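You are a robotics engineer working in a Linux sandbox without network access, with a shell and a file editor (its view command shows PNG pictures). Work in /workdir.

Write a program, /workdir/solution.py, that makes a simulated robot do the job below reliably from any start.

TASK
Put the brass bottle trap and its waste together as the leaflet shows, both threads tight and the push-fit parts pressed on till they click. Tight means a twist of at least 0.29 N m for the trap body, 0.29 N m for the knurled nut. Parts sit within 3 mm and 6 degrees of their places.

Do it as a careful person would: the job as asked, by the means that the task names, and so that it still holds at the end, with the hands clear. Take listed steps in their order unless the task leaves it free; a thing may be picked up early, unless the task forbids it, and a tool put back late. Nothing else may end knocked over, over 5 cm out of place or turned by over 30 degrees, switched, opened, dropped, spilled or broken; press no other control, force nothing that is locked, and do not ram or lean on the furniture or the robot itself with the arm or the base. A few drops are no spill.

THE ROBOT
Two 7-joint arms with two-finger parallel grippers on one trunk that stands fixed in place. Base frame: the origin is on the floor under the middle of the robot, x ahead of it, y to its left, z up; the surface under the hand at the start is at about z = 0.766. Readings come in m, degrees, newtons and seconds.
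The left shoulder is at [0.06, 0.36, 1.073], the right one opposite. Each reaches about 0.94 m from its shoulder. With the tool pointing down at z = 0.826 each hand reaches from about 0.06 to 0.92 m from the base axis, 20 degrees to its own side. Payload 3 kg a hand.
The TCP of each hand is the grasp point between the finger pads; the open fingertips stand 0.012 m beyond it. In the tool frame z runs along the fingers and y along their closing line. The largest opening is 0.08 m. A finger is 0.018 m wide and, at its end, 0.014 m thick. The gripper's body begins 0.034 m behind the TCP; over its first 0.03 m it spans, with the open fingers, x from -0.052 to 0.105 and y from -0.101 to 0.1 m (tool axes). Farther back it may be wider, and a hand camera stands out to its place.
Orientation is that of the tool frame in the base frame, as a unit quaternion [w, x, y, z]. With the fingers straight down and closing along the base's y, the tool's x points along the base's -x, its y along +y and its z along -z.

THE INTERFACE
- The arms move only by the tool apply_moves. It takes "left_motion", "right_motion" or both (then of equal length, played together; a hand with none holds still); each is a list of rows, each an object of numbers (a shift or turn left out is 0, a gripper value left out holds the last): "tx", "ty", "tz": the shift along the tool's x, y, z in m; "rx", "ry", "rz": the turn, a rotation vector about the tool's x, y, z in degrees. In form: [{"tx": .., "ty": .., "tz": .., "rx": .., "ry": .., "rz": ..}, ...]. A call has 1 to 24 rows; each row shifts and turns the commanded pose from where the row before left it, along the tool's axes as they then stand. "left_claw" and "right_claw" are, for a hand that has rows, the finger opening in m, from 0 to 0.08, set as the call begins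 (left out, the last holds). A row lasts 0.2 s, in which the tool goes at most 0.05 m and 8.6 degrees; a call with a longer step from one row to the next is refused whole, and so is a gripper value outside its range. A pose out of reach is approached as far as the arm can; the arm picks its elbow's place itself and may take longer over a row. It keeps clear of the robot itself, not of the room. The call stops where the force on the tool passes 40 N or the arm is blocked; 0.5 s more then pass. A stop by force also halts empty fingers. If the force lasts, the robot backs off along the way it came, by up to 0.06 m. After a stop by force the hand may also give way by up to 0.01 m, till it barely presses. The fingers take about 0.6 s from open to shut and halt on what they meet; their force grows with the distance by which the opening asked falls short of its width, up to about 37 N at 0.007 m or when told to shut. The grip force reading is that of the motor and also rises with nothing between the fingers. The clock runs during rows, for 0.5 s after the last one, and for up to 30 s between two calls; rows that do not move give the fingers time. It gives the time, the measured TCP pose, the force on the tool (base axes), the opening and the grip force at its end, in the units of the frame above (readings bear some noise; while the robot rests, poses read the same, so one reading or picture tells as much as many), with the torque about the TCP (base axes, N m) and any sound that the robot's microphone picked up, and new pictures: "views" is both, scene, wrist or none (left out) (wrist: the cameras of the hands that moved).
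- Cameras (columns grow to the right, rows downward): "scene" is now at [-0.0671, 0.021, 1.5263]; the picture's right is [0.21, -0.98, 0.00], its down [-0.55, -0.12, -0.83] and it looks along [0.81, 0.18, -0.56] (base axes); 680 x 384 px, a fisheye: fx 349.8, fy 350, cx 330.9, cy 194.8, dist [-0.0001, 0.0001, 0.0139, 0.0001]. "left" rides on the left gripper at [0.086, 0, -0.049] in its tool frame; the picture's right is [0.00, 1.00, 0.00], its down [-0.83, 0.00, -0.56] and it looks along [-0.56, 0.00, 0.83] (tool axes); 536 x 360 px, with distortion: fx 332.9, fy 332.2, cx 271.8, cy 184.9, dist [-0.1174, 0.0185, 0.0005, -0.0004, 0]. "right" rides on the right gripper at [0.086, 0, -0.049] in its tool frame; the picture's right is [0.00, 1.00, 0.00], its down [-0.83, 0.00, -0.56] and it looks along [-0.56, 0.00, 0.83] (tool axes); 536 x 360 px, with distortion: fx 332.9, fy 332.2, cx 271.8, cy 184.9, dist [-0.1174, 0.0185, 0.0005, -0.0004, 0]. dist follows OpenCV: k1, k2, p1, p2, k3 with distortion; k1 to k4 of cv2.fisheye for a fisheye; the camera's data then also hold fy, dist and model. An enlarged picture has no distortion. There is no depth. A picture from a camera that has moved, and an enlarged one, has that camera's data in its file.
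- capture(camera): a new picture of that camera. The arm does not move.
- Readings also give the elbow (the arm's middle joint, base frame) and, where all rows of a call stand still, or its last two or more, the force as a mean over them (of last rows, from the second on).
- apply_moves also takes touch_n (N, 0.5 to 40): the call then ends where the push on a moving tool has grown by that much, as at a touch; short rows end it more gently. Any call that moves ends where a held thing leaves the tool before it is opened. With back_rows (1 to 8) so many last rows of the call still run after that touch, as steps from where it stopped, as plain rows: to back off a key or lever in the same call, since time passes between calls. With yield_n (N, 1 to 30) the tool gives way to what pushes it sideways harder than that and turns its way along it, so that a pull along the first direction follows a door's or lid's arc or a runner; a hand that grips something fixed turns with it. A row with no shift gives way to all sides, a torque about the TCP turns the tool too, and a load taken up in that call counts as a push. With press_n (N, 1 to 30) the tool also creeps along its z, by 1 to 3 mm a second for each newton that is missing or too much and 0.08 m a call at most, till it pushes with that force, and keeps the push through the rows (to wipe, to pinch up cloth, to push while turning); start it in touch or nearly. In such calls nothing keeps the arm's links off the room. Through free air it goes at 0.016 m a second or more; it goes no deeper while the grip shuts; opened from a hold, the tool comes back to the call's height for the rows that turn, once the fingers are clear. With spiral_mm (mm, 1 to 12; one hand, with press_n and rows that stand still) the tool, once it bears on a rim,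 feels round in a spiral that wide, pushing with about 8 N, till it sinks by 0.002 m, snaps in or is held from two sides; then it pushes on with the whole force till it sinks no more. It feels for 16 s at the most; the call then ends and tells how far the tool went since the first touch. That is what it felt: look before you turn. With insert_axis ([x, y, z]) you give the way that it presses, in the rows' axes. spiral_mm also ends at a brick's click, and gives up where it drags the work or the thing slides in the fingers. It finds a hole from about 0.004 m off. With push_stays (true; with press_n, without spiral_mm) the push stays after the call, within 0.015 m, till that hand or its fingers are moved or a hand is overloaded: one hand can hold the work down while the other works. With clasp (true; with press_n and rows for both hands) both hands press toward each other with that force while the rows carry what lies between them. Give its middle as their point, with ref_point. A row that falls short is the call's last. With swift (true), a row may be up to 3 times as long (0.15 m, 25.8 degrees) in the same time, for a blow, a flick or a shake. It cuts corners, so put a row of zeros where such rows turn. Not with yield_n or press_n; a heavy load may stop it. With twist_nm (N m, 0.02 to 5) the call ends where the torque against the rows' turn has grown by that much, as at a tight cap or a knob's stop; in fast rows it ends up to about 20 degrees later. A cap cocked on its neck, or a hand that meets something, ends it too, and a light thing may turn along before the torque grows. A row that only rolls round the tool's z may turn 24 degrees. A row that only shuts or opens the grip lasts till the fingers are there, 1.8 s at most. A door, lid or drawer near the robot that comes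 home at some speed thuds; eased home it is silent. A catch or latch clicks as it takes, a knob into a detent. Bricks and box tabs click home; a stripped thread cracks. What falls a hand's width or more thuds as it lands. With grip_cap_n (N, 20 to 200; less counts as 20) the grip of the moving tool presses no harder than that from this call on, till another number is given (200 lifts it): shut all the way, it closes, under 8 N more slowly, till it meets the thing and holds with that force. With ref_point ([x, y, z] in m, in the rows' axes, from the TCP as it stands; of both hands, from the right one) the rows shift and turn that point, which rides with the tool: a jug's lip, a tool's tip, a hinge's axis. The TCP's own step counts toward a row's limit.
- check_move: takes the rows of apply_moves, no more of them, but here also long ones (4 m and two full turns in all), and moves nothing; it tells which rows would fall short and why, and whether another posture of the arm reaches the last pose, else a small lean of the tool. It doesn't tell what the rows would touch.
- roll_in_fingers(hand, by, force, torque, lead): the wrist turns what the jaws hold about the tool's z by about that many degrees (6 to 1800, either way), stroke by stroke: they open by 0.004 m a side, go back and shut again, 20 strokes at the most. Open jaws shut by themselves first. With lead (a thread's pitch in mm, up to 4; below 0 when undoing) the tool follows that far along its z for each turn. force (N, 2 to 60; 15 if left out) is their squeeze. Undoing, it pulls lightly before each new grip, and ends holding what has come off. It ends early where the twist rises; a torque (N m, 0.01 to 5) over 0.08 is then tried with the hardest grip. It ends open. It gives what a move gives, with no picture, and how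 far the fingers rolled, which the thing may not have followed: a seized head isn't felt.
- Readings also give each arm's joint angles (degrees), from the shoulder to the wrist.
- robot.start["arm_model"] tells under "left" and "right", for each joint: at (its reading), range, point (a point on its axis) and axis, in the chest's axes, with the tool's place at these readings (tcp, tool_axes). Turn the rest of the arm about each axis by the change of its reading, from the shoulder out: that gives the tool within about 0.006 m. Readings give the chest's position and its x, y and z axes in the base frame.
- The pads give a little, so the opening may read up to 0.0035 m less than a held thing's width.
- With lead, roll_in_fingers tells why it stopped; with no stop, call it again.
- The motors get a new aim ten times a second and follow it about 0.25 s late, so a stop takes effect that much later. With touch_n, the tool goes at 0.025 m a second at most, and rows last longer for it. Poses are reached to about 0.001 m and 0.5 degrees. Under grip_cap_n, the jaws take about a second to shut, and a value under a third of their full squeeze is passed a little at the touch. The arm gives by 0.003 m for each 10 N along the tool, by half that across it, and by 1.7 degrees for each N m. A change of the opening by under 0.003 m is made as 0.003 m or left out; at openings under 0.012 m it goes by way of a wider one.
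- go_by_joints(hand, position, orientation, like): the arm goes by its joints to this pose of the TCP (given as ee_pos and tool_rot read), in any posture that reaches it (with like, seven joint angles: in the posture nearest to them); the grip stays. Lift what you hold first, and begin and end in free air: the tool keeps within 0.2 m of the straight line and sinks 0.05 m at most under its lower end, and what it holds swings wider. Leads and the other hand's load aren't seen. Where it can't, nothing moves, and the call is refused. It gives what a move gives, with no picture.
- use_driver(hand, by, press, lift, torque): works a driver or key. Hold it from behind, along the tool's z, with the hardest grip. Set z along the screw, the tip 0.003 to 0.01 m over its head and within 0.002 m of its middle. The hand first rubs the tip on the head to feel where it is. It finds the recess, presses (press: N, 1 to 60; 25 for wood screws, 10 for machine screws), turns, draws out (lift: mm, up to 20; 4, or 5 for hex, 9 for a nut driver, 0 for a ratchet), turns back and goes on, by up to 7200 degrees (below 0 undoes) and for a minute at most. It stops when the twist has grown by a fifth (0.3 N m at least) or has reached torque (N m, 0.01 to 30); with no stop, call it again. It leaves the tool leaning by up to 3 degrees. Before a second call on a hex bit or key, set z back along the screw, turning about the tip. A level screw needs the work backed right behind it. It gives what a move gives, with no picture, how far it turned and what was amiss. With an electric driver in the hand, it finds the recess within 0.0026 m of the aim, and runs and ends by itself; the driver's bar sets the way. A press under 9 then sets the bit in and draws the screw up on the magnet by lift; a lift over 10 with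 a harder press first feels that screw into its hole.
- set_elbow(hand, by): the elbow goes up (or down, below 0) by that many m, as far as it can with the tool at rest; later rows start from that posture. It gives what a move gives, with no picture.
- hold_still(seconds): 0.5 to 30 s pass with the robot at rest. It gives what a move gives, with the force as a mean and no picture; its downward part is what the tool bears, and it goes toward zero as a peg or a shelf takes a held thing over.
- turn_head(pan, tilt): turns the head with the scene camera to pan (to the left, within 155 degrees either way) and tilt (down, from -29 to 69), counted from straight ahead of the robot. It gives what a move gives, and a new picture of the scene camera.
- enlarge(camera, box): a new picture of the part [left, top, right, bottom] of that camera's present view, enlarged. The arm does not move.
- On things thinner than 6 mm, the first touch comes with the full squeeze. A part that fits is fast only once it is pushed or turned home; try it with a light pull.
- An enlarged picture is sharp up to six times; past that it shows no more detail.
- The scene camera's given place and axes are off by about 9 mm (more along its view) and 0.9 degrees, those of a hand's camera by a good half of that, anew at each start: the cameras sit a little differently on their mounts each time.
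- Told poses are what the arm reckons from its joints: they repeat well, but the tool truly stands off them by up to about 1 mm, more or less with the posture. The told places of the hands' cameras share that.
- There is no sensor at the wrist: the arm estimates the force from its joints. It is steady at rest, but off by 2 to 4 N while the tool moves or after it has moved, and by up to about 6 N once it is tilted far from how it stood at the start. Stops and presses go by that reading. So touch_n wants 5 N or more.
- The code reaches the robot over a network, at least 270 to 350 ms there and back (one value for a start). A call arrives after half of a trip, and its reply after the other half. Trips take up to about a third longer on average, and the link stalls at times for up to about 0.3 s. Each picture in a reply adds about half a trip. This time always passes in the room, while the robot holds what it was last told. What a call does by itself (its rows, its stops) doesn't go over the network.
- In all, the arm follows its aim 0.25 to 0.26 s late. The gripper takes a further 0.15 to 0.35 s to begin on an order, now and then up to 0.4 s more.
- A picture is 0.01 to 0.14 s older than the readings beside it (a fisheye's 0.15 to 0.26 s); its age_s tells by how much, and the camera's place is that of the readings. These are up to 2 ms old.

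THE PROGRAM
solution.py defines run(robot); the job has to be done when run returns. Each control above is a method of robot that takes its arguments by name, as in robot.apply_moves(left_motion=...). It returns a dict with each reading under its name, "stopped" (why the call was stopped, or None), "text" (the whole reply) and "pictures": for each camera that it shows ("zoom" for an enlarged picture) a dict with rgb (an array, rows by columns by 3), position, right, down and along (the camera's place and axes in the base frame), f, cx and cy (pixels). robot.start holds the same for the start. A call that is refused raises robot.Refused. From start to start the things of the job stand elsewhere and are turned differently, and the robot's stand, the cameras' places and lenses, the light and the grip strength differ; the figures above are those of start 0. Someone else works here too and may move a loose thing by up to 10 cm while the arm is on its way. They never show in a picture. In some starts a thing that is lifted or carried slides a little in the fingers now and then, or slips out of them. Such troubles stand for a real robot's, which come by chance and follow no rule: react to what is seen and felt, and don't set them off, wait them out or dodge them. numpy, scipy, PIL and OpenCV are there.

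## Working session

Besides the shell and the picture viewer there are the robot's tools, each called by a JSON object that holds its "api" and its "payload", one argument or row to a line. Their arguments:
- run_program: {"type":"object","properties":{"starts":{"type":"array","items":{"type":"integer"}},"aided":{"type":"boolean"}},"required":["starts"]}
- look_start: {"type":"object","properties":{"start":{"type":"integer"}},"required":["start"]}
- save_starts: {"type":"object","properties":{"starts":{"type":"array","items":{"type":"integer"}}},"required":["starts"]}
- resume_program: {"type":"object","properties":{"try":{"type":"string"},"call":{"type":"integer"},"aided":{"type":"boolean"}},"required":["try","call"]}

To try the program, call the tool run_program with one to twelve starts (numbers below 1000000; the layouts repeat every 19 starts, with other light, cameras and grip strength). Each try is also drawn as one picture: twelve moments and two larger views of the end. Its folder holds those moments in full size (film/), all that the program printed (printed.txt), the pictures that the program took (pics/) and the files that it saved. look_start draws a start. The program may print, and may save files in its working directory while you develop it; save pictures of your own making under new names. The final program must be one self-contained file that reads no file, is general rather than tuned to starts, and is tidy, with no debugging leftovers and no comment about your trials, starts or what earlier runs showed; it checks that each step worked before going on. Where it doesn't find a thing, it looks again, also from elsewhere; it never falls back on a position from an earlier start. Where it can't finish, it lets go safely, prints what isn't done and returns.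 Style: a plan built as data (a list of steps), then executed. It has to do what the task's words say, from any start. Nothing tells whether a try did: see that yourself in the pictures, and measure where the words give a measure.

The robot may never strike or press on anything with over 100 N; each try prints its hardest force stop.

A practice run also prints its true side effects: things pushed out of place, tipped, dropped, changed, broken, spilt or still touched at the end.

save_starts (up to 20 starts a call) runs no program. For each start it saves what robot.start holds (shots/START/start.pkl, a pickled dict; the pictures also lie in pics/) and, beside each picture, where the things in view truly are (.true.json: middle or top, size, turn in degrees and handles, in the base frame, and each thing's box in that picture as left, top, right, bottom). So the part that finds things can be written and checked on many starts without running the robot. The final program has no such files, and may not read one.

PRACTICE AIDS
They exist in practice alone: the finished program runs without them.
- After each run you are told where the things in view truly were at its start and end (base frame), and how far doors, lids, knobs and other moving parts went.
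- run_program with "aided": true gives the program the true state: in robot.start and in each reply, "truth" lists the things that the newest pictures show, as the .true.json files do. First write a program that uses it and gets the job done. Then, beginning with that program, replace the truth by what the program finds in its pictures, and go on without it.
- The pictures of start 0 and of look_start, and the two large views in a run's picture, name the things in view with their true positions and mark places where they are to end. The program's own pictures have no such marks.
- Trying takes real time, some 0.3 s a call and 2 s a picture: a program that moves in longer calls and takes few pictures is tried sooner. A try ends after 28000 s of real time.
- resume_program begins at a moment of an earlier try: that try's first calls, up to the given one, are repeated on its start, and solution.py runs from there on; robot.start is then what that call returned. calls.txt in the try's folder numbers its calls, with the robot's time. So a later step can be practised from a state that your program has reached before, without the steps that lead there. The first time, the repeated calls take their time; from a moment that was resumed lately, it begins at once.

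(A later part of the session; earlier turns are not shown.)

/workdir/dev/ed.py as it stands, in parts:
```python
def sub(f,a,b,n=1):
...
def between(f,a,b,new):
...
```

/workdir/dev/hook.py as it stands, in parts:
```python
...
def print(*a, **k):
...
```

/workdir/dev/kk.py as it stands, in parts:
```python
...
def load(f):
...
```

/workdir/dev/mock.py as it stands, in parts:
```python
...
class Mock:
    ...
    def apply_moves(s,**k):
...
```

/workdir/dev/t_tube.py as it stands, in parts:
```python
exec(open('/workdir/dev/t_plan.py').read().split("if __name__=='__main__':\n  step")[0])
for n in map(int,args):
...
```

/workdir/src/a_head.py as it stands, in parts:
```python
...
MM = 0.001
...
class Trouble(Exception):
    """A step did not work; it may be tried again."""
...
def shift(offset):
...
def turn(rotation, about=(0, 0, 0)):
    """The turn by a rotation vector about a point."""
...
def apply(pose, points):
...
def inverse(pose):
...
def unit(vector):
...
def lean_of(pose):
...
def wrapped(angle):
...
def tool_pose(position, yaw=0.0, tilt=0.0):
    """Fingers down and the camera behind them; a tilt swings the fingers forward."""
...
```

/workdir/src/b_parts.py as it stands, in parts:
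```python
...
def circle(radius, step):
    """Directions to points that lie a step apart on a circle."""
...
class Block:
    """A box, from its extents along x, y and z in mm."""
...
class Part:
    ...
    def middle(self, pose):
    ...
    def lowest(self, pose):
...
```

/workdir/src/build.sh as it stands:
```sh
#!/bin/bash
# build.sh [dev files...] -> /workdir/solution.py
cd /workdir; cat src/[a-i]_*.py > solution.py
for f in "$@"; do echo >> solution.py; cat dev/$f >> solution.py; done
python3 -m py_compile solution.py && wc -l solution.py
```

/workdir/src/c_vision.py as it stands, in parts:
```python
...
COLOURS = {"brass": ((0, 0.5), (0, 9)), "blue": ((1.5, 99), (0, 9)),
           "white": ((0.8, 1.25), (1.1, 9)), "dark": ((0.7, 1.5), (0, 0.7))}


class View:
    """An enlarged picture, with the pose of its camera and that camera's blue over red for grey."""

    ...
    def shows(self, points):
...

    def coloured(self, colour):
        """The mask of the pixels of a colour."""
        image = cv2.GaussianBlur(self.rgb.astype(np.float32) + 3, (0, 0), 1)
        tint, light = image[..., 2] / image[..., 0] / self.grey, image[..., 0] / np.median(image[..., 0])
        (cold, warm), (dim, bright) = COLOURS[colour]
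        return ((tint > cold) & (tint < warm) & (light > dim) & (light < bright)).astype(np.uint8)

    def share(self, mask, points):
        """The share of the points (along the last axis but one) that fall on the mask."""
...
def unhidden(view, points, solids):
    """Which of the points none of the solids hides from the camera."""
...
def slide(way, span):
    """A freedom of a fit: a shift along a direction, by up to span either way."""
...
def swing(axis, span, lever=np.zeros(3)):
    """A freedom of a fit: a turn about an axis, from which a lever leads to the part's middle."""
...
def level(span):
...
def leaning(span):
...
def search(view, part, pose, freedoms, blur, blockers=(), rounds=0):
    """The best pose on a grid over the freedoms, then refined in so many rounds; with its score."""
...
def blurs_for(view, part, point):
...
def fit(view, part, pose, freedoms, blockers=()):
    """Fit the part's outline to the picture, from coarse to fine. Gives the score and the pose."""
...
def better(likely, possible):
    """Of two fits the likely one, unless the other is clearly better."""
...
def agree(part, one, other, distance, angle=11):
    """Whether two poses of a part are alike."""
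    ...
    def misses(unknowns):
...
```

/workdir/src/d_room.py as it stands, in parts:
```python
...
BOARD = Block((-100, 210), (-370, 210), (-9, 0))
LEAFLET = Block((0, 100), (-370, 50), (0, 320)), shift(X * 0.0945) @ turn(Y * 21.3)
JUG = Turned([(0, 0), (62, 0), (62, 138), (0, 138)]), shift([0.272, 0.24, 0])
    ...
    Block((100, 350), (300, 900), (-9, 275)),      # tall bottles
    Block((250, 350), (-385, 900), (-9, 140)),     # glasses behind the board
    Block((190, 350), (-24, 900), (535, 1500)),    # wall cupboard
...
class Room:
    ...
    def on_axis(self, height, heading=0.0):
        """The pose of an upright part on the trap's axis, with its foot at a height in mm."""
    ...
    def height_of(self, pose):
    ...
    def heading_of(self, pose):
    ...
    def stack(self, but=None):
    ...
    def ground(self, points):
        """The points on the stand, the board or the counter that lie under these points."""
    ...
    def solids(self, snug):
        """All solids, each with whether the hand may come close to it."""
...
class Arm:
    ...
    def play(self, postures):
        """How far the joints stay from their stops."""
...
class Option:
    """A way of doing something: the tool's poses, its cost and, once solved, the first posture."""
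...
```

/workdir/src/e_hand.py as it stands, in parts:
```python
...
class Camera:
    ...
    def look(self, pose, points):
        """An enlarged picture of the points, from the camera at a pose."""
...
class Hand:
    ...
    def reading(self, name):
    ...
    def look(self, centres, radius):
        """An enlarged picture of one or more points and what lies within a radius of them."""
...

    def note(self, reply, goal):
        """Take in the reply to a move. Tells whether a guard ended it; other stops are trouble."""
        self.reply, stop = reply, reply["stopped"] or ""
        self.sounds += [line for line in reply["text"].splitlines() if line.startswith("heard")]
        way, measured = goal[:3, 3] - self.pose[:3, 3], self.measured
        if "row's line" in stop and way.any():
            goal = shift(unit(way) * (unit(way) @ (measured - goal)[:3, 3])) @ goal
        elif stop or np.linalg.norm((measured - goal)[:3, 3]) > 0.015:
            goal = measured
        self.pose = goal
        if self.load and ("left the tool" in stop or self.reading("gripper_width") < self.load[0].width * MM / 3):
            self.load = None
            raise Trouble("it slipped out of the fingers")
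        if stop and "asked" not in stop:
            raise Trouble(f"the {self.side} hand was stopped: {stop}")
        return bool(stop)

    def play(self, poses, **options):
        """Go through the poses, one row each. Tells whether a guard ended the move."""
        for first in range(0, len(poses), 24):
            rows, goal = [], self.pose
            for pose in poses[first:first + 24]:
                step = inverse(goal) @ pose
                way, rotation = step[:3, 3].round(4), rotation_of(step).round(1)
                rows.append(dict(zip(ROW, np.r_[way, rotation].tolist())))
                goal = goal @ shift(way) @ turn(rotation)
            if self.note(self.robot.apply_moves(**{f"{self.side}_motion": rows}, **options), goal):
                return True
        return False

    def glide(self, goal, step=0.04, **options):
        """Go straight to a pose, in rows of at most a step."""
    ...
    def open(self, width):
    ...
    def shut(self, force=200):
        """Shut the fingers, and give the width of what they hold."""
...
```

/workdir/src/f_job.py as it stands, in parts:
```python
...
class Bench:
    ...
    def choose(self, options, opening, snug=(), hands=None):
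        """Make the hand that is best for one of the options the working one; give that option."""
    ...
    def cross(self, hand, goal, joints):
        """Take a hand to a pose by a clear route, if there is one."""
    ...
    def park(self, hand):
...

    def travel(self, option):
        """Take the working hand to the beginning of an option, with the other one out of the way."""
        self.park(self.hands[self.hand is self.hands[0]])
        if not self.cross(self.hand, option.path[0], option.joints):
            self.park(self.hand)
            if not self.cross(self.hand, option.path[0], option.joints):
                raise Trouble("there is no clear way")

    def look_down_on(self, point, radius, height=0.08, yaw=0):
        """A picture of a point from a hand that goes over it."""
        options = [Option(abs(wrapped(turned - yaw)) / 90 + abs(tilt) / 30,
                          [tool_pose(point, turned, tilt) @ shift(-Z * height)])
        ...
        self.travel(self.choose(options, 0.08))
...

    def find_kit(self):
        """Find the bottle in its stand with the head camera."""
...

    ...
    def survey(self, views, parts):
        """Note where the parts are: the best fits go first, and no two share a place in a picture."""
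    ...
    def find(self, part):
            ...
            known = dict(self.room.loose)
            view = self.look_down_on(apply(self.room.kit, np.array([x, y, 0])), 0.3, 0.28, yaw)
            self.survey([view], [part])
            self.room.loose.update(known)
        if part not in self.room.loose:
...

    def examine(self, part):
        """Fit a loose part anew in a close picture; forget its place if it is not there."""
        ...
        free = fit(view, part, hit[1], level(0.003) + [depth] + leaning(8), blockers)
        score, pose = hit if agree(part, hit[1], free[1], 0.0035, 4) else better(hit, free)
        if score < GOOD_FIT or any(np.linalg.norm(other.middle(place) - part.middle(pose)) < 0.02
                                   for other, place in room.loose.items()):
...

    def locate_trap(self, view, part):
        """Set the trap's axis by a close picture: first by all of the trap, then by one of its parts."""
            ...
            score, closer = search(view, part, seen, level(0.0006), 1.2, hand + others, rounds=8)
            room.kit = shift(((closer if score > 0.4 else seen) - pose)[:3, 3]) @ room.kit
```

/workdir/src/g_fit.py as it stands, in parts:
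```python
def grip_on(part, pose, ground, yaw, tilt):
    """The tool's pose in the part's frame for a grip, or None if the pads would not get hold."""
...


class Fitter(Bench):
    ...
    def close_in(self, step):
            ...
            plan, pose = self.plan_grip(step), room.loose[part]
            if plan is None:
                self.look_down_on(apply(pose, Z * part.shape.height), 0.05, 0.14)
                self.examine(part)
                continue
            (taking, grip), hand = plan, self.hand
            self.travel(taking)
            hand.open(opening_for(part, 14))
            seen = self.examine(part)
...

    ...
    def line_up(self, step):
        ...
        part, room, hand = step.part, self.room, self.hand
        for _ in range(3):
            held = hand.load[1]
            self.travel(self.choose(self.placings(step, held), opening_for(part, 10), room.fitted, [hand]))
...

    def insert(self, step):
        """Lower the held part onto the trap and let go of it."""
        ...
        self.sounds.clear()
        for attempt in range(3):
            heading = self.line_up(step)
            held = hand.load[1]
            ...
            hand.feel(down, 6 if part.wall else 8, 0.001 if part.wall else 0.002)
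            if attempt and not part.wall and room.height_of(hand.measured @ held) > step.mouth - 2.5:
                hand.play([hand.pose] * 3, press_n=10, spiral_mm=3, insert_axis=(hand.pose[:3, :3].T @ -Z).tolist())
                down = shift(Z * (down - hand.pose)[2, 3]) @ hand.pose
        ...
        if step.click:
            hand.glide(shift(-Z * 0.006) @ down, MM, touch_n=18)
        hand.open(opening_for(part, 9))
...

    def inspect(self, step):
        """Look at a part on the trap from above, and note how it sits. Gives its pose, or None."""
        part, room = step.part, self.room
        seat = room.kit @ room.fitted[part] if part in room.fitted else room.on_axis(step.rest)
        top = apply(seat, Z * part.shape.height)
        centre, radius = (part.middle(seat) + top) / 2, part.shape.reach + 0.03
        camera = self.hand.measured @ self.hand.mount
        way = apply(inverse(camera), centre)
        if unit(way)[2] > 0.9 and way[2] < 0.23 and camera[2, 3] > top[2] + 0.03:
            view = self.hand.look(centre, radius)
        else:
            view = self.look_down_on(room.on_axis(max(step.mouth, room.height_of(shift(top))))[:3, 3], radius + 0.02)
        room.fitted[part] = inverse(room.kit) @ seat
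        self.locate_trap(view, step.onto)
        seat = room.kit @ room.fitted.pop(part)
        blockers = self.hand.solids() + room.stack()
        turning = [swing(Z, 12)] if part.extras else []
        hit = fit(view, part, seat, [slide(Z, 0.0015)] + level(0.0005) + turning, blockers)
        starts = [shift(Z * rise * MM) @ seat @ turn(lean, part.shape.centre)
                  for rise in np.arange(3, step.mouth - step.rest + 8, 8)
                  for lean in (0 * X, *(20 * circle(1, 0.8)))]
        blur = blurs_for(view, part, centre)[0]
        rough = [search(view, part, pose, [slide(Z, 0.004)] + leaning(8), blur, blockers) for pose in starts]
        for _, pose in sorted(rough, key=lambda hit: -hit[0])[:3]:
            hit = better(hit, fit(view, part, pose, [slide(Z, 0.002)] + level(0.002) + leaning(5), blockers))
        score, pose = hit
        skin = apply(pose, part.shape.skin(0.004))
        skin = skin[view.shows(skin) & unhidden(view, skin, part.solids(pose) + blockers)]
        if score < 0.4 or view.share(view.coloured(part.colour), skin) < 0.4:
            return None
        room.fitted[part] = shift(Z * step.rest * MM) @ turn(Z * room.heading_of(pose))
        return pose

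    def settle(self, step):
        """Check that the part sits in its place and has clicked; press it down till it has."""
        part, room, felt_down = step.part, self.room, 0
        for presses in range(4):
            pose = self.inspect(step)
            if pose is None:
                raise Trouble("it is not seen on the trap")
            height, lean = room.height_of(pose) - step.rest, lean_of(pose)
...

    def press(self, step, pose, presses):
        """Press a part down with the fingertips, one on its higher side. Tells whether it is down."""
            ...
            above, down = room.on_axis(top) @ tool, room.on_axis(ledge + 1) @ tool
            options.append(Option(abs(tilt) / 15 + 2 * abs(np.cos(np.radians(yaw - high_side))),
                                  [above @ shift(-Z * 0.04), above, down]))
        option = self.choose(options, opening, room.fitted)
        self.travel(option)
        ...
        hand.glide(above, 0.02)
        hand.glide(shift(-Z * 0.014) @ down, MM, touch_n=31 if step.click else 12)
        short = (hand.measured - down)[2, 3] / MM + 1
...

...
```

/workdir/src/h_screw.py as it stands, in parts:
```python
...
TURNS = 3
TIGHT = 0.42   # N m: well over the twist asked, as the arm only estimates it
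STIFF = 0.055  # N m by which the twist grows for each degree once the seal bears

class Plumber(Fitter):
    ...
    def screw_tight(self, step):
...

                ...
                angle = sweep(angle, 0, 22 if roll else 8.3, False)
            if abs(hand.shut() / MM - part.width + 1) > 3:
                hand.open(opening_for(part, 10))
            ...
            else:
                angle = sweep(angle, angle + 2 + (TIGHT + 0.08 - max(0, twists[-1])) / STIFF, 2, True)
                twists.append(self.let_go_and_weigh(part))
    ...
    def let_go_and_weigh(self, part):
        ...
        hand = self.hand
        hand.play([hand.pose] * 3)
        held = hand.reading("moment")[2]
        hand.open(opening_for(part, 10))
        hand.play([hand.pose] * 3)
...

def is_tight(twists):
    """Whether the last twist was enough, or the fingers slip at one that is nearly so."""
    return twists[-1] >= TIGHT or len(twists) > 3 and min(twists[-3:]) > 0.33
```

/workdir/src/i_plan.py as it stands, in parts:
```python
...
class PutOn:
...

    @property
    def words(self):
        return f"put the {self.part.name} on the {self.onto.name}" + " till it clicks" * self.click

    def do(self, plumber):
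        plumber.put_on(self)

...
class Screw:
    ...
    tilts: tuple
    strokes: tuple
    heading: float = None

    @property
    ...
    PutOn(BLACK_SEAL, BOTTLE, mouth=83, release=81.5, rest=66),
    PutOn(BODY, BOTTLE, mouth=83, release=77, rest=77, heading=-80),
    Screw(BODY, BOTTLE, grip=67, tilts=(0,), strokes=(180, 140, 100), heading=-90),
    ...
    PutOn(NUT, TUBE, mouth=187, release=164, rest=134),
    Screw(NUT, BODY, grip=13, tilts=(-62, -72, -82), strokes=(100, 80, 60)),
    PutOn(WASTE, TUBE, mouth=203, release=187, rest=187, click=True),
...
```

```bash
cd /workdir/dev; cat > /tmp/e1.py <<'EOF'
import sys; sys.path.insert(0,'/workdir/dev')
from ed import *
sub('d_room.py','LEAFLET = Block((0, 100), (-370, 50), (0, 320)), shift(X * 0.0945) @ turn(Y * 21.3)','LEAFLET = Block((0, 100), (-370, 50), (0, 306)), shift(X * 0.0945) @ turn(Y * 12.8)')
sub('d_room.py','Block((250, 350), (-385, 900), (-9, 140)),','Block((250, 350), (-385, 900), (-9, 120)),')
# colours
sub('c_vision.py','''           "white": ((0.8, 1.25), (1.1, 9)), "dark": ((0.7, 1.5), (0, 0.7))}
''','''           "white": ((0.8, 1.25), (1.1, 9)), "dark": ((0.7, 1.5), (0, 0.7))}
# On the trap the parts mirror and shade each other.
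COLOURS_ON_TRAP = {"brass": ((0, 0.8), (0, 9)), "blue": ((1.5, 99), (0, 9)),
                   "white": ((0.8, 1.25), (0.7, 9)), "dark": ((0, 1.5), (0, 0.6))}
''')
sub('c_vision.py','def coloured(self, colour):','def coloured(self, colour, table=COLOURS):')
sub('c_vision.py','= COLOURS[colour]','= table[colour]')
# hand
sub('e_hand.py','def note(self, reply, goal):','def note(self, reply, goal, any_stop=False):')
sub('e_hand.py','if stop and "asked" not in stop:','if stop and "asked" not in stop and not any_stop:')
sub('e_hand.py','''            if self.note(self.robot.apply_moves(**{f"{self.side}_motion": rows}, **options), goal):
''','''            reply = self.robot.apply_moves(**{f"{self.side}_motion": rows}, **options)
            if self.note(reply, goal, "spiral_mm" in options):
''')
# travel
between('f_job.py','    def travel(self, option):','    def look_down_on(','''    def gets_to(self, option):
        """Take the working hand to the beginning of an option, with the other one out of the way."""
        self.park(self.hands[self.hand is self.hands[0]])
        if self.cross(self.hand, option.path[0], option.joints):
            return True
        self.park(self.hand)
        return self.cross(self.hand, option.path[0], option.joints)

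    def travel(self, option):
        if not self.gets_to(option):
            raise Trouble("there is no clear way")

''')
sub('f_job.py','''        score, pose = hit if agree(part, hit[1], free[1], 0.0035, 4) else better(hit, free)
''','''        sunk = part.lowest(free[1]) < room.ground(part.middle(free[1]))[2] - 2 * MM
        score, pose = hit if sunk or agree(part, hit[1], free[1], 0.0035, 4) else better(hit, free)
''')
sub('f_job.py','''    def locate_trap(self, view, part):''','''    def look_again_at(self, part):
        """Examine a loose part from above; forget its place if no hand gets over it."""
        pose = self.room.loose[part]
        try:
            self.look_down_on(part.middle(pose), 0.05, 0.14 + part.shape.height / 2)
        except Trouble:
            self.misses.append((part, self.room.loose.pop(part)))
        else:
            self.examine(part)

    def locate_trap(self, view, part):''')
sub('f_job.py','''            room.kit = shift(((closer if score > 0.4 else seen) - pose)[:3, 3]) @ room.kit
''','''            seen = closer if score > 0.4 and agree(part, seen, closer, 1.3 * MM) else seen
            room.kit = shift((seen - pose)[:3, 3]) @ room.kit
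''')
sub('g_fit.py','''            if plan is None:
                self.look_down_on(apply(pose, Z * part.shape.height), 0.05, 0.14)
                self.examine(part)
                continue
            (taking, grip), hand = plan, self.hand
            self.travel(taking)
''','''            if plan is None or not self.gets_to(plan[0]):
                self.failed_grips += [pose @ plan[1]] if plan else []
                self.look_again_at(part)
                continue
            grip, hand = plan[1], self.hand
''')
sub('g_fit.py','        for attempt in range(3):\n            heading','        for _ in range(3):\n            heading')
sub('g_fit.py','if attempt and not part.wall and room','if not part.wall and room')
sub('g_fit.py','press_n=10, spiral_mm=3,','press_n=10, spiral_mm=4,')
sub('g_fit.py','hand.glide(shift(-Z * 0.006) @ down, MM, touch_n=18)','hand.glide(shift(-Z * 0.011) @ down, MM, touch_n=CLICK_FORCE)')
sub('g_fit.py','touch_n=31 if step.click else 12','touch_n=CLICK_FORCE if step.click else 12')
sub('g_fit.py','def grip_on(part','CLICK_FORCE = 31  # N\n\n\ndef grip_on(part')
between('g_fit.py','    def inspect(self, step):','    def press(self','''    def inspect(self, step):
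        """Look at a part on the trap, from a second side if need be. Gives its pose, or None."""
        part, room = step.part, self.room
        seat = room.fitted.pop(part, shift(Z * step.rest * MM))
        top = room.on_axis(step.rest)[:3, 3] + Z * part.shape.height
        centre, radius = top - Z * part.shape.height / 4, part.shape.reach + 0.03
        camera = self.hand.measured @ self.hand.mount
        way = apply(inverse(camera), centre)
        in_sight = unit(way)[2] > 0.9 and way[2] < 0.23 and camera[2, 3] > top[2] + 0.03
        for from_here in (in_sight, False):
            room.fitted[part] = seat
            if not from_here:
                over = room.on_axis(max(step.mouth, room.height_of(shift(top))))[:3, 3]
                self.look_down_on(over, yaw=-50 if self.hand.yaw > 0 else 50)
            pose = self.find_on_trap(self.hand.look(centre, radius), step)
            if pose is not None:
                room.fitted[part] = shift(Z * step.rest * MM) @ turn(Z * room.heading_of(pose))
                return pose
        return None

    def find_on_trap(self, view, step):
        """The pose of the part in a picture of the trap: in its seat, or else hung up over it."""
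        part, room = step.part, self.room
        self.locate_trap(view, step.onto)
        seat = room.kit @ room.fitted.pop(part)
        blockers = self.hand.solids() + room.stack()
        turning = [swing(Z, 12)] if part.extras else []
        hit = fit(view, part, seat, [slide(Z, 0.0015)] + level(0.0005) + turning, blockers)
        starts = [shift(Z * rise * MM) @ seat @ turn(lean, part.shape.centre)
                  for rise in np.arange(3, step.mouth - step.rest + 8, 8)
                  for lean in (0 * X, *(20 * circle(1, 0.8)))[:9 if part.shape.height < 20 else 1]]
        blur = blurs_for(view, part, part.middle(seat))[0]
        rough = [search(view, part, pose, [slide(Z, 0.004)] + leaning(8), blur, blockers) for pose in starts]
        for _, pose in sorted(rough, key=lambda hit: -hit[0])[:3]:
            other = fit(view, part, pose, [slide(Z, 0.002)] + level(0.002) + leaning(5), blockers)
            if part.lowest(other[1]) > seat[2, 3] - 1.5 * MM:
                hit = better(hit, other)
        score, pose = hit
        skin = apply(pose, part.shape.skin(0.004))
        skin = skin[view.shows(skin) & unhidden(view, skin, part.solids(pose) + blockers)]
        if score > 0.4 and view.share(view.coloured(part.colour, COLOURS_ON_TRAP), skin) > 0.5:
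            return pose
        return None

    def settle(self, step):
        """Check that the part sits in its place and has clicked; press it down till it has."""
        part, room, felt_down = step.part, self.room, 0
        for presses in range(4):
            pose = self.inspect(step)
            if pose is None:
                raise Trouble("it is not seen on the trap")
            height, lean = room.height_of(pose) - step.rest, lean_of(pose)
            seated = (height < 4 or felt_down) and lean < 4.5 or felt_down > 1
            clicked = any("snap" in sound or "click" in sound for sound in self.sounds)
            if seated and (clicked or not step.click or presses > 1):
                return
            if presses < 3:
                felt_down += self.press(step, pose, presses)
        del room.fitted[part]
        room.loose[part] = pose
        raise Trouble("it does not go down to its seat")

''')
sub('g_fit.py','''            options.append(Option(abs(tilt) / 15 + 2 * abs(np.cos(np.radians(yaw - high_side))),
                                  [above @ shift(-Z * 0.04), above, down]))
''','''            cost = abs(tilt) / 15 + min(2, lean_of(pose) / 3) * abs(np.cos(np.radians(yaw - high_side)))
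            options.append(Option(cost, [above @ shift(-Z * 0.04), above, down]))
''')
between('f_job.py','    def look_down_on(','    def find_kit(','''    def look_down_on(self, point, height=0.08, yaw=0):
        """Take a hand over a point, so that its camera sees it."""
        options = [Option(abs(wrapped(turned - yaw)) / 90 + abs(tilt) / 30,
                          [tool_pose(point, turned, tilt) @ shift(-Z * height)])
                   for turned in YAWS for tilt in (0, 20, -20)]
        self.travel(self.choose(options, 0.08))

''')
sub('f_job.py','''            view = self.look_down_on(apply(self.room.kit, np.array([x, y, 0])), 0.3, 0.28, yaw)
            self.survey([view], [part])
''','''            spot = apply(self.room.kit, np.array([x, y, 0]))
            self.look_down_on(spot, 0.28, yaw)
            self.survey([self.hand.look(spot, 0.3)], [part])
''')
sub('f_job.py','self.look_down_on(part.middle(pose), 0.05, 0.14 + part.shape.height / 2)','self.look_down_on(part.middle(pose), 0.14 + part.shape.height / 2)')
sub('e_hand.py','''    @property
    def joints(self):''','''    @property
    def yaw(self):
        return wrapped(heading_of(self.pose[:3, 1]) - 90)

    @property
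    def joints(self):''')
# twist
sub('h_screw.py','''TIGHT = 0.42   # N m: well over the twist asked, as the arm only estimates it
''','''TIGHT = 0.32   # N m: over the twist asked, as the arm only estimates it
AIM = 0.5      # N m
''')
sub('h_screw.py','angle + 2 + (TIGHT + 0.08 - max(0, twists[-1])) / STIFF, 2, True)','angle + max(4.5, 2 + (AIM - max(0, twists[-1])) / STIFF), 2, True)')
sub('h_screw.py','''        hand.play([hand.pose] * 3)
        held = hand.reading("moment")[2]
''','''        held = hand.reading("moment")[2]
''')
between('h_screw.py','def is_tight(twists):',None,'''def is_tight(twists):
    """Whether the twist was enough in two grips."""
    return sum(twist > TIGHT for twist in twists) > 1


''')
sub('h_screw.py','hand.shut() / MM','hand.shut(step.squeeze) / MM')
sub('i_plan.py','''    strokes: tuple
''','''    strokes: tuple
    squeeze: float = 200
''')
sub('i_plan.py','strokes=(100, 80, 60))','strokes=(100, 80, 60), squeeze=30)')
EOF
python3 /tmp/e1.py; grep -h TWIST -B4 ../runs/018_start9/log.txt | cut -c1-220 | tail -42; cat t_plan2.py t_tube.py; python3 -c "
import numpy, cv2; print(cv2.getNumThreads()); numpy.show_config()" | grep -i -E "name|^[0-9]" | head
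```

```text
--
 115   318     apply l 3  [684.9  74.4 913.2] y0.7 l0.1 F [0.6, -1.0, 0.2] M [-0.04, 0.1, 0.54] w40.5 q [23 34  2 94 -1 52 26]  
 116   319     apply l 3  [684.9  74.4 913.2] y0.6 l0.1 F [0.4, -0.7, 0.1] M [-0.03, 0.08, 0.48] w40.5 q [23 34  2 94 -1 52 26]  
 117   320     apply l 1 {'_claw': 0.0508} [684.9  74.4 913.1] y-0.5 l0.1 F [0.4, -0.8, 0.6] M [0.05, 0.08, 0.15] w50.3 q [22 34  2 94 -2 52 25]  
 118   322     apply l 3  [684.9  74.4 913.1] y-0.5 l0.1 F [0.3, -0.8, 0.6] M [0.05, 0.05, 0.15] w50.3 q [23 34  2 94 -2 52 25]  
 118   322 TWIST 0.33 turned 1103.8 TRUE [0.685, 0.059, 0.879] yaw -86.0 tilt 0 z [0.846, 0.912]
--
 120   325     apply l 3  [684.8  74.3 913.2] y-4.8 l0.2 F [0.1, -0.4, 1.4] M [0.11, 0.12, 0.42] w40.8 q [22 34  3 94 -2 53 21]  
 121   327     apply l 3  [684.8  74.3 913.2] y-4.9 l0.2 F [-0.1, -0.5, 1.1] M [0.06, 0.15, 0.26] w40.8 q [22 34  3 94 -2 53 21]  
 122   328     apply l 1 {'_claw': 0.0508} [684.8  74.3 913.2] y-5.4 l0.2 F [-0.1, -0.5, 1.2] M [0.02, 0.13, 0.02] w50.7 q [22 34  3 94 -2 53 20]  
 123   330     apply l 3  [684.8  74.3 913.1] y-5.4 l0.2 F [0.0, -0.4, 1.1] M [-0.01, 0.11, 0.03] w50.7 q [22 34  3 94 -2 53 20]  
 123   330 TWIST 0.23 turned 1108.9 TRUE [0.684, 0.059, 0.879] yaw -86.0 tilt 0 z [0.846, 0.912]
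--
 125   333     apply l 4  [684.9  74.2 913.2] y-11.7 l0.2 F [0.4, -0.9, 1.5] M [-0.19, 0.05, 0.32] w40.8 q [21 34  4 94 -3 53 14]  
 126   335     apply l 3  [684.9  74.2 913.2] y-11.8 l0.2 F [0.8, -0.2, 1.4] M [-0.2, 0.05, 0.27] w40.8 q [21 34  4 94 -3 53 14]  
 127   336     apply l 1 {'_claw': 0.0508} [684.9  74.3 913.1] y-12.3 l0.2 F [0.0, 0.2, 1.4] M [-0.09, 0.07, 0.12] w50.7 q [21 34  4 94 -3 53 14]  
 128   338     apply l 3  [684.9  74.3 913.1] y-12.3 l0.2 F [0.0, 0.2, 1.5] M [-0.13, 0.08, 0.12] w50.7 q [21 34  4 94 -3 53 14]  
 128   338 TWIST 0.15 turned 1115.8 TRUE [0.684, 0.059, 0.879] yaw -87.0 tilt 0 z [0.846, 0.912]
--
 130   341     apply l 5  [684.6  74.1 913.1] y-19.3 l0.3 F [-0.5, -0.9, 1.1] M [-0.03, 0.0, 0.58] w40.1 q [20 34  6 94 -4 53  7]  
 131   343     apply l 3  [684.6  74.1 913.1] y-19.6 l0.2 F [-0.9, -0.5, 1.3] M [-0.08, 0.02, 0.51] w40.1 q [20 34  6 94 -4 53  7]  
 132   344     apply l 1 {'_claw': 0.0508} [684.6  74.2 913.1] y-20.6 l0.3 F [-0.4, 0.0, 1.1] M [-0.11, 0.02, -0.03] w51.0 q [20 34  6 94 -4 53  6]  
 133   346     apply l 3  [684.6  74.1 913.1] y-20.6 l0.2 F [-0.4, 0.0, 1.0] M [-0.13, 0.04, -0.01] w51.0 q [20 34  6 94 -4 53  6]  
 133   346 TWIST 0.52 turned 1124.2 TRUE [0.684, 0.059, 0.879] yaw -87.0 tilt 0 z [0.846, 0.912]
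--
 286   783     apply l 6  [682.1  72.4 915.7] y-145.1 l62.2 F [0.8, -5.1, 1.9] M [0.33, -0.39, 0.64] w49.0 q [ 66  39 -37 106 -66  41 -53]  
 287   784     apply l 3  [682.   72.4 915.7] y-145.5 l62.2 F [-0.4, -4.5, 2.9] M [0.43, -0.17, 0.57] w49.0 q [ 66  39 -37 107 -66  41 -53]  
 288   786     apply l 1 {'_claw': 0.0594} [682.   72.5 915.7] y-145.5 l62.2 F [-1.2, -3.4, 2.0] M [0.31, -0.38, 0.34] w59.2 q [ 66  39 -37 107 -66  41 -53]  
 289   788     apply l 3  [682.   72.5 915.7] y-145.5 l62.2 F [-1.3, -3.3, 1.9] M [0.31, -0.38, 0.35] w59.2 q [ 66  39 -37 107 -66  41 -53]  
 289   788 TWIST 0.22 turned 1085.1 TRUE [0.684, 0.074, 0.912] yaw -56.0 tilt 0 z [0.903, 0.922]
--
 291   791     apply l 4  [682.2  72.9 915.7] y-151.4 l62.1 F [3.7, -5.3, 1.5] M [0.34, -0.33, 0.82] w49.0 q [ 67  38 -39 109 -74  35 -50]  
 292   793     apply l 3  [682.1  72.9 915.7] y-151.8 l62.1 F [3.3, -4.2, 1.7] M [0.35, -0.3, 0.65] w49.0 q [ 67  38 -39 109 -74  35 -50]  
 293   795     apply l 1 {'_claw': 0.0594} [682.1  72.9 915.7] y-151.9 l62.2 F [-0.8, -2.8, 1.7] M [0.33, -0.3, 0.31] w58.8 q [ 67  38 -39 109 -74  34 -50]  
 294   796     apply l 3  [682.2  72.9 915.7] y-151.9 l62.2 F [-0.8, -3.0, 1.6] M [0.33, -0.31, 0.33] w58.8 q [ 67  38 -39 109 -74  34 -50]  
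 294   796 TWIST 0.32 turned 1092.2 TRUE [0.684, 0.075, 0.912] yaw -62.0 tilt 0 z [0.903, 0.922]
--
 296   799     apply l 3  [681.9  72.9 915.9] y-156.5 l61.8 F [3.4, -5.2, 1.5] M [0.29, -0.27, 1.08] w49.0 q [ 67  37 -40 110 -80  30 -48]  
 297   801     apply l 3  [681.9  73.  915.9] y-156.9 l61.8 F [2.1, -4.8, 1.5] M [0.37, -0.17, 0.89] w49.0 q [ 67  37 -40 110 -81  30 -47]  
 298   802     apply l 1 {'_claw': 0.0594} [680.8  73.4 915.8] y-158.0 l61.8 F [-0.5, -2.6, 1.3] M [0.25, -0.27, 0.31] w59.2 q [ 67  37 -41 111 -82  29 -46]  
 299   804     apply l 3  [680.9  73.4 915.8] y-158.0 l61.8 F [-0.5, -2.7, 1.2] M [0.27, -0.28, 0.31] w59.2 q [ 67  37 -41 111 -82  29 -46]  
 299   804 TWIST 0.58 turned 1097.5 TRUE [0.684, 0.075, 0.912] yaw -66.0 tilt 0 z [0.903, 0.922]
exec(open('/workdir/dev/t_plan.py').read().split("if __name__=='__main__':\n  step")[0])
for n in map(int,args):
  print('start',n)
  for step in PLAN:
    m,p=setup(n,step);t0=time.time()
    try:
      if isinstance(step,PutOn):
        tk,grip=p.plan_grip(step);T=tk.path[2]
        pl=p.choose(p.placings(step,inverse(grip)),opening_for(step.part,10),p.room.fitted,[p.hand]);U=pl.path[2]
        print('  %-13s %-5s cost %.2f yaw %4.0f lean %2.0f'%(step.part.name,p.hand.side,tk.cost,heading_of(T[:3,1])-90,180-lean_of(T)),tk.joints.round(),'| place %.2f yaw %4.0f lean %2.0f'%(pl.cost,heading_of(U[:3,1])-90,180-lean_of(U)),pl.joints.round(),'%.0fs'%(time.time()-t0),flush=True)
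      elif isinstance(step,Screw):
        p.turned[step.part]=0
        def stop(o):
            T=o.path[1];print('  screw %-5s cost %.2f yaw %4.0f lean %2.0f span %.0f'%(p.hand.side,o.cost,heading_of(T[:3,1])-90,180-lean_of(T),6*-rotation_of(o.path[2] @ inverse(o.path[1]))[2]),o.joints.round());raise Trouble('')
        p.travel=stop;p.take_up_strokes(step)
    except Trouble as e:
      if str(e): print('  ',step.words,e)
exec(open('/workdir/dev/t_plan.py').read().split("if __name__=='__main__':\n  step")[0])
for n in map(int,args):
  for off in ((0,0),(6,0),(-6,0),(0,6),(0,-6),(-12,-5)):
    step=PLAN[6];m,p=setup(n,step);t0=time.time();p.room.loose[TUBE]=shift([off[0]*MM,off[1]*MM,0])@p.room.loose[TUBE]
    try:
        tk,grip=p.plan_grip(step) or (None,None)
        if tk is None: raise Trouble('no way')
        T=tk.path[2]
        print(n,off,p.hand.side,'cost %.2f yaw %4.0f lean %2.0f'%(tk.cost,heading_of(T[:3,1])-90,180-lean_of(T)),tk.joints.round(),'gap',(p.room.hand_clearance(np.array(tk.path),hand_balls(.045),(TUBE,))*1e3).round(),'%.0fs'%(time.time()-t0),flush=True)
    except Trouble as e: print(n,off,e,flush=True)
2
      "name": "gcc",
      "name": "cython",
      "name": "gcc",
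      "name": "scipy-openblas",
      "name": "scipy-openblas",
numpy/__config__.py:155: UserWarning: Install `pyyaml` for better output
  warnings.warn("Install `pyyaml` for better output", stacklevel=1)
```

```bash
cd /workdir; ls runs/ | tr '\n' ' '; ls runs/018_start9 | grep -v -E "^[kv][0-9]" | tr '\n' ' '; echo; for s in 0 1 2 3 9 12; do echo == $s; awk '/===== 5/,/===== 6/' runs/018_start$s/log.txt | grep -E "TWIST|apply . [0-9]+  " | tail -16 | sed -e 's/  */ /g' | cut -c1-150 | grep -B3 TWIST | awk '/TWIST/{print; next} /apply/{match($0,/y-?[0-9.]+/); y=substr($0,RSTART,RLENGTH); match($0,/M \[[^]]*\]/); m=substr($0,RSTART,RLENGTH); match($0,/ w[0-9.]+/); printf "%s %s %s | ", y, m, substr($0,RSTART,RLENGTH)}'; done; python3 - <<'EOF'
import pickle,glob
d=pickle.load(open(sorted(glob.glob('/workdir/runs/018_start9/k*_inspect.pkl'))[3],'rb'))
for t in d['truth']: print(t)
EOF
```

```text
002_start1 003_start0 004_start0 006_start0 007_start0 008_start0 009_start0 010_start0 011_start0 012_start0 013_start0 014_start0 014_start1 014_start2 014_start3 015_start0 015_start3 015_start4 015_start6 015_start7 015_start8 016_start0 016_start1 016_start10 016_start12 016_start14 016_start2 016_start3 016_start5 016_start7 016_start9 017_start0 017_start1 017_start2 017_start9 018_start0 018_start1 018_start12 018_start2 018_start3 018_start9 019_start0 020_start1 calls.txt film film.png log.txt pics printed.txt solution.py start.pkl step01.pkl step02.pkl step03.pkl step04.pkl step05.pkl step06.pkl step07.pkl step08.pkl step09.pkl step10.pkl step11.pkl step12.pkl 
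== 0
y19.7 M [-0.43, 0.01, 0.36]  w40.6 | y18.9 M [-0.24, -0.05, 0.02]  w50.7 |  120 353 TWIST 0.34 turned 1085.1 TRUE [0.584, 0.11, 0.879] yaw -87.0 tilt 0 z [0.846, 0.912]
y14.7 M [0.02, 0.33, 0.49]  w40.8 | y14.6 M [-0.01, 0.32, 0.42]  w40.8 | y14.0 M [0.08, 0.32, 0.01]  w50.8 |  125 360 TWIST 0.41 turned 1090.0 TRUE [0.584, 0.11, 0.879] yaw -87.0 tilt 0 z [0.846, 0.912]
y11.0 M [0.09, 0.31, 0.39]  w40.8 | y10.9 M [-0.05, 0.3, 0.17]  w40.6 | y10.3 M [0.03, 0.27, 0.08]  w50.7 |  130 368 TWIST 0.09 turned 1093.6 TRUE [0.584, 0.11, 0.879] yaw -87.0 tilt 0 z [0.846, 0.912]
y1.9 M [0.09, 0.09, 0.68]  w40.1 | y1.7 M [0.09, 0.1, 0.57]  w40.1 | y1.0 M [0.01, 0.01, 0.06]  w51.2 |  135 376 TWIST 0.51 turned 1103.1 TRUE [0.584, 0.11, 0.879] yaw -88.0 tilt 0 z [0.846, 0.912]
== 1
y3.8 M [0.1, 0.15, 0.25]  w40.1 | y2.7 M [0.09, 0.09, 0.01]  w51.1 |  113 288 TWIST 0.24 turned 1101.3 TRUE [0.584, 0.06, 0.879] yaw -86.0 tilt 0 z [0.846, 0.912]
y-3.1 M [-0.12, 0.24, 0.44]  w40.7 | y-3.3 M [-0.23, 0.23, 0.14]  w40.7 | y-3.9 M [-0.03, 0.18, 0.07]  w50.7 |  118 296 TWIST 0.07 turned 1108.0 TRUE [0.583, 0.06, 0.879] yaw -87.0 tilt 0 z [0.846, 0.912]
y-13.3 M [-0.08, 0.22, 0.19]  w40.7 | y-13.3 M [-0.1, 0.24, 0.18]  w40.7 | y-13.8 M [-0.08, 0.2, 0.05]  w50.5 |  123 304 TWIST 0.13 turned 1117.8 TRUE [0.583, 0.06, 0.879] yaw -87.0 tilt 0 z [0.846, 0.912]
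y-21.3 M [-0.04, 0.07, 0.73]  w40.3 | y-21.6 M [0.14, -0.02, 0.65]  w40.3 | y-22.3 M [0.03, 0.1, 0.17]  w51.3 |  128 312 TWIST 0.48 turned 1126.5 TRUE [0.583, 0.06, 0.879] yaw -87.0 tilt 0 z [0.846, 0.912]
== 2
y-1.9 M [0.25, 0.02, 0.35]  w40.5 | y-2.5 M [0.16, 0.07, -0.05]  w50.6 |  129 334 TWIST 0.40 turned 1107.1 TRUE [0.584, 0.109, 0.879] yaw -87.0 tilt 0 z [0.846, 0.912]
y-5.7 M [0.05, -0.03, 0.29]  w40.7 | y-6.0 M [0.35, -0.12, 0.18]  w40.7 | y-6.3 M [0.09, -0.05, -0.07]  w50.8 |  134 342 TWIST 0.25 turned 1110.9 TRUE [0.584, 0.109, 0.879] yaw -88.0 tilt 0 z [0.846, 0.912]
y-12.5 M [0.03, -0.03, 0.07]  w40.7 | y-12.7 M [-0.21, 0.02, -0.23]  w40.7 | y-12.7 M [0.05, -0.03, -0.16]  w50.6 |  139 350 TWIST -0.07 turned 1117.5 TRUE [0.584, 0.109, 0.879] yaw -88.0 tilt 0 z [0.846, 0.912]
y-22.8 M [0.05, 0.11, 0.34]  w40.5 | y-23.2 M [0.28, -0.02, 0.33]  w40.5 | y-23.8 M [0.04, -0.02, -0.14]  w50.4 |  144 358 TWIST 0.47 turned 1128.5 TRUE [0.584, 0.109, 0.879] yaw -88.0 tilt 0 z [0.846, 0.912]
== 3
y8.9 M [0.0, 0.04, 0.3]  w40.0 | y8.8 M [-0.03, 0.01, 0.24]  w40.0 | y8.3 M [0.11, 0.02, 0.01]  w51.1 |  101 274 TWIST 0.23 turned 1085.1 TRUE [0.586, -0.04, 0.879] yaw -82.0 tilt 0 z [0.846, 0.912]
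y2.5 M [0.1, 0.03, 0.66]  w40.0 | y2.3 M [0.08, 0.07, 0.52]  w40.0 | y1.3 M [0.04, -0.08, 0.05]  w51.1 |  106 282 TWIST 0.47 turned 1092.0 TRUE [0.584, -0.04, 0.879] yaw -88.0 tilt 0 z [0.846, 0.912]
== 9
y0.6 M [-0.03, 0.08, 0.48]  w40.5 | y-0.5 M [0.05, 0.05, 0.15]  w50.3 |  118 322 TWIST 0.33 turned 1103.8 TRUE [0.685, 0.059, 0.879] yaw -86.0 tilt 0 z [0.846, 0.912]
y-4.8 M [0.11, 0.12, 0.42]  w40.8 | y-4.9 M [0.06, 0.15, 0.26]  w40.8 | y-5.4 M [-0.01, 0.11, 0.03]  w50.7 |  123 330 TWIST 0.23 turned 1108.9 TRUE [0.684, 0.059, 0.879] yaw -86.0 tilt 0 z [0.846, 0.912]
y-11.7 M [-0.19, 0.05, 0.32]  w40.8 | y-11.8 M [-0.2, 0.05, 0.27]  w40.8 | y-12.3 M [-0.13, 0.08, 0.12]  w50.7 |  128 338 TWIST 0.15 turned 1115.8 TRUE [0.684, 0.059, 0.879] yaw -87.0 tilt 0 z [0.846, 0.912]
y-19.3 M [-0.03, 0.0, 0.58]  w40.1 | y-19.6 M [-0.08, 0.02, 0.51]  w40.1 | y-20.6 M [-0.13, 0.04, -0.01]  w51.0 |  133 346 TWIST 0.52 turned 1124.2 TRUE [0.684, 0.059, 0.879] yaw -87.0 tilt 0 z [0.846, 0.912]
== 12
y29.8 M [0.09, 0.25, 0.35]  w40.0 | y29.8 M [0.05, 0.26, 0.26]  w40.0 | y29.2 M [0.08, 0.25, -0.04]  w51.2 |  102 281 TWIST 0.30 turned 1085.1 TRUE [0.686, 0.109, 0.879] yaw -83.0 tilt 0 z [0.846, 0.912]
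y24.8 M [0.22, 0.26, 0.6]  w40.0 | y24.6 M [0.19, 0.27, 0.47]  w40.0 | y23.7 M [0.17, 0.28, 0.02]  w51.2 |  107 289 TWIST 0.45 turned 1090.7 TRUE [0.685, 0.109, 0.879] yaw -87.0 tilt 0 z [0.846, 0.912]
{'name': 'black seal', 'centre': [0.683, 0.074, 0.843], 'size': [0.053, 0.053, 0.005], 'yaw': -116.0, 'tilt': 0, 'foot_top_z': [0.841, 0.846]}
{'name': 'inlet tube', 'centre': [0.683, 0.075, 0.923], 'size': [0.031, 0.031, 0.11], 'yaw': -11.0, 'tilt': 0, 'foot_top_z': [0.868, 0.978]}
{'name': 'blue washer', 'centre': [0.705, 0.22, 0.786], 'size': [0.039, 0.039, 0.007], 'yaw': -90.0, 'tilt': 0, 'foot_top_z': [0.783, 0.79]}
{'name': 'white seal', 'centre': [0.633, -0.14, 0.786], 'size': [0.057, 0.057, 0.006], 'yaw': -90.0, 'tilt': 0, 'foot_top_z': [0.783, 0.789]}
{'name': 'hair catcher', 'centre': [0.718, -0.04, 0.793], 'size': [0.026, 0.026, 0.036], 'yaw': -90.0, 'tilt': 0, 'foot_top_z': [0.775, 0.811]}
{'name': 'trap body', 'centre': [0.684, 0.059, 0.879], 'size': [0.084, 0.053, 0.066], 'yaw': -87.0, 'tilt': 0, 'foot_top_z': [0.846, 0.912]}
{'name': 'knurled nut', 'centre': [0.72, -0.115, 0.784], 'size': [0.049, 0.049, 0.019], 'yaw': -90.0, 'tilt': 0, 'foot_top_z': [0.775, 0.794]}
{'name': 'waste body', 'centre': [0.633, -0.05, 0.8], 'size': [0.057, 0.057, 0.05], 'yaw': -90.0, 'tilt': 0, 'foot_top_z': [0.775, 0.825]}
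{'name': 'waste flange', 'centre': [0.633, -0.23, 0.784], 'size': [0.057, 0.057, 0.018], 'yaw': -90.0, 'tilt': 0, 'foot_top_z': [0.775, 0.793]}
{'name': 'waste dome', 'centre': [0.72, -0.205, 0.783], 'size': [0.054, 0.054, 0.017], 'yaw': -90.0, 'tilt': 0, 'foot_top_z': [0.775, 0.792]}
{'name': 'trap bottle', 'centre': [0.683, 0.075, 0.816], 'size': [0.11, 0.11, 0.083], 'yaw': -91.0, 'tilt': 0, 'foot_top_z': [0.775, 0.858]}
{'name': 'bottle trap leaflet', 'centre': [0.839, -0.09, 0.923], 'size': [0.42, 0.115, 0.296], 'yaw': -91.0, 'tilt': 0, 'foot_top_z': [0.775, 1.071]}
{'name': 'bottle trap board', 'centre': [0.738, -0.005, 0.779], 'size': [0.58, 0.31, 0.027], 'yaw': -90.0, 'tilt': 0, 'foot_top_z': [0.766, 0.793]}
{'name': 'wad of toilet paper', 'centre': [0.724, 0.328, 0.785], 'size': [0.047, 0.046, 0.04], 'yaw': 121.0, 'tilt': 19, 'foot_top_z': [0.758, 0.812]}
{'name': 'wad of toilet paper', 'centre': [0.63, 0.338, 0.783], 'size': [0.052, 0.038, 0.037], 'yaw': 8.0, 'tilt': 9, 'foot_top_z': [0.761, 0.806]}
{'name': 'tooth glass', 'centre': [0.975, 0.13, 0.812], 'size': [0.08, 0.078, 0.092], 'yaw': -90.0, 'tilt': 0, 'foot_top_z': [0.766, 0.858]}
```

```bash
cd /workdir/dev; sed -i 's/rest=77, heading=-80/rest=77, heading=-83/' ../src/i_plan.py; ../src/build.sh >/dev/null; cat t_plan.py | head -40; (time python3 t_plan2.py 0) 2>&1 | tail -22
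```

```text
import sys
args=sys.argv[1:]
exec(open('/workdir/dev/mock.py').read().split("if __name__")[0])
def setup(n,upto,opts={}):
    m=Mock(n,dict(opts));p=Plumber(m);p.room=Room(shift(m.B));p.room.loose={k:v for k,v in m.P.items() if k is not BOTTLE}
    for s in PLAN:
        if s is upto: break
        if isinstance(s,PutOn): p.room.loose.pop(s.part);p.room.fitted[s.part]=shift(Z*s.rest*MM)@turn(Z*-90)
        if isinstance(s,Screw): p.room.fitted[s.part]=shift(Z*s.part.seat*MM)@turn(Z*-90)
    return m,p
if __name__=='__main__':
  step=PLAN[6]
  m,p=setup(0,step);part=TUBE;room=p.room;pose=room.loose[part]
  for tilt in (0,15,30,45,60):
    for yaw in range(-60,61,15):
        g=grip_on(part,pose,.775,yaw+90,tilt)
        if g is None: print(tilt,yaw,None);continue
        tool=pose@g;path=np.array([tool @ shift(-Z * 0.08), tool @ shift(-Z * 0.03), tool, shift(Z * 0.04) @ tool])
        gap=room.hand_clearance(path,hand_balls(.045),(part,))
        arm=p.hands[0].arm;q,ok=arm.follow(np.tile(path,(24,1,1,1)),arm.seeds,35);pl=arm.play(q).min(1)*ok;ag=room.clearance(arm.balls(q),arm.RADII).min(1);i=(np.minimum(pl,ag*1e3)).argmax()
        print(tilt,yaw,(gap*1e3).round(),'play %.0f arm gap %.0f'%(pl[i],ag[i]*1e3),q[i,2].round())
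start 0
  black seal    left  cost 0.09 yaw  -35 lean  0 [ 15.   7.  -0. 143.   0.  30. -20.] | place 0.03 yaw  -45 lean  0 [ 21.  16.   5. 124.  -2.  40. -17.] 4s
  trap body     left  cost 0.19 yaw  -35 lean  0 [ 22.  24. -17. 109.   9.  48. -35.] | place 0.02 yaw  -28 lean  0 [ 21.  14.   3. 118.  -1.  48.  -3.] 5s
  screw left  cost 1.45 yaw   30 lean  0 span 180 [ 20.  11.   5. 120.  -1.  49.  55.]
  inlet tube    left  cost 2.52 yaw  -75 lean 15 [ 30.  35. -29.  93.  37.  56. -90.] | place 0.04 yaw  -55 lean 15 [ 18.   0.   5. 126.  12.  42. -40.] 8s
  blue washer   left  cost 0.33 yaw   55 lean  0 [ 33.  19. -23. 127.  13.  36.  55.] | place 0.21 yaw  -45 lean  0 [ 20.   7.   4. 117.  -1.  56. -20.] 10s
  knurled nut   right cost 1.57 yaw   15 lean  0 [ 31.  29.  -3. 109.   3.  42.  11.] | place 0.22 yaw   65 lean  0 [ 33.  33.  13.  80.  -8.  67. -18.] 13s
  screw left  cost 3.58 yaw  -90 lean 62 span 80 [ 27.  45.  22.  81. -53. 111. -33.]
  waste body    right cost 0.48 yaw   60 lean 15 [ 13.  17.  22. 132.   1.  19. -27.] | place 0.03 yaw   70 lean 15 [ 18.  25.  28.  93.  -6.  51. -25.] 16s
  white seal    right cost 0.05 yaw   75 lean  0 [ 14.  19.  14. 125.  -8.  37. -42.] | place 0.05 yaw   55 lean  0 [ 32.  33.  12.  73.  -7.  74. -11.] 12s
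  flange        left  cost 0.08 yaw  -30 lean  0 [41. 43. 10. 85. -9. 53. 23.] | place 0.01 yaw  -40 lean  0 [ 20.   5.   4. 113.  -0.  62. -15.] 6s
  hair catcher  right cost 2.54 yaw  -25 lean  0 [42. 34. -9. 99.  7. 48. 54.] | place 0.05 yaw   65 lean  0 [ 29.  32.  20.  73. -11.  77. -17.] 19s
  dome          left  cost 0.54 yaw    0 lean 15 [ 38.  44.   8.  87. -25.  41.  61.] | place 0.03 yaw  -50 lean 15 [ 18.  -3.   5. 123.  10.  47. -33.] 8s

real	2m3.171s
user	2m0.043s
sys	0m2.984s
```

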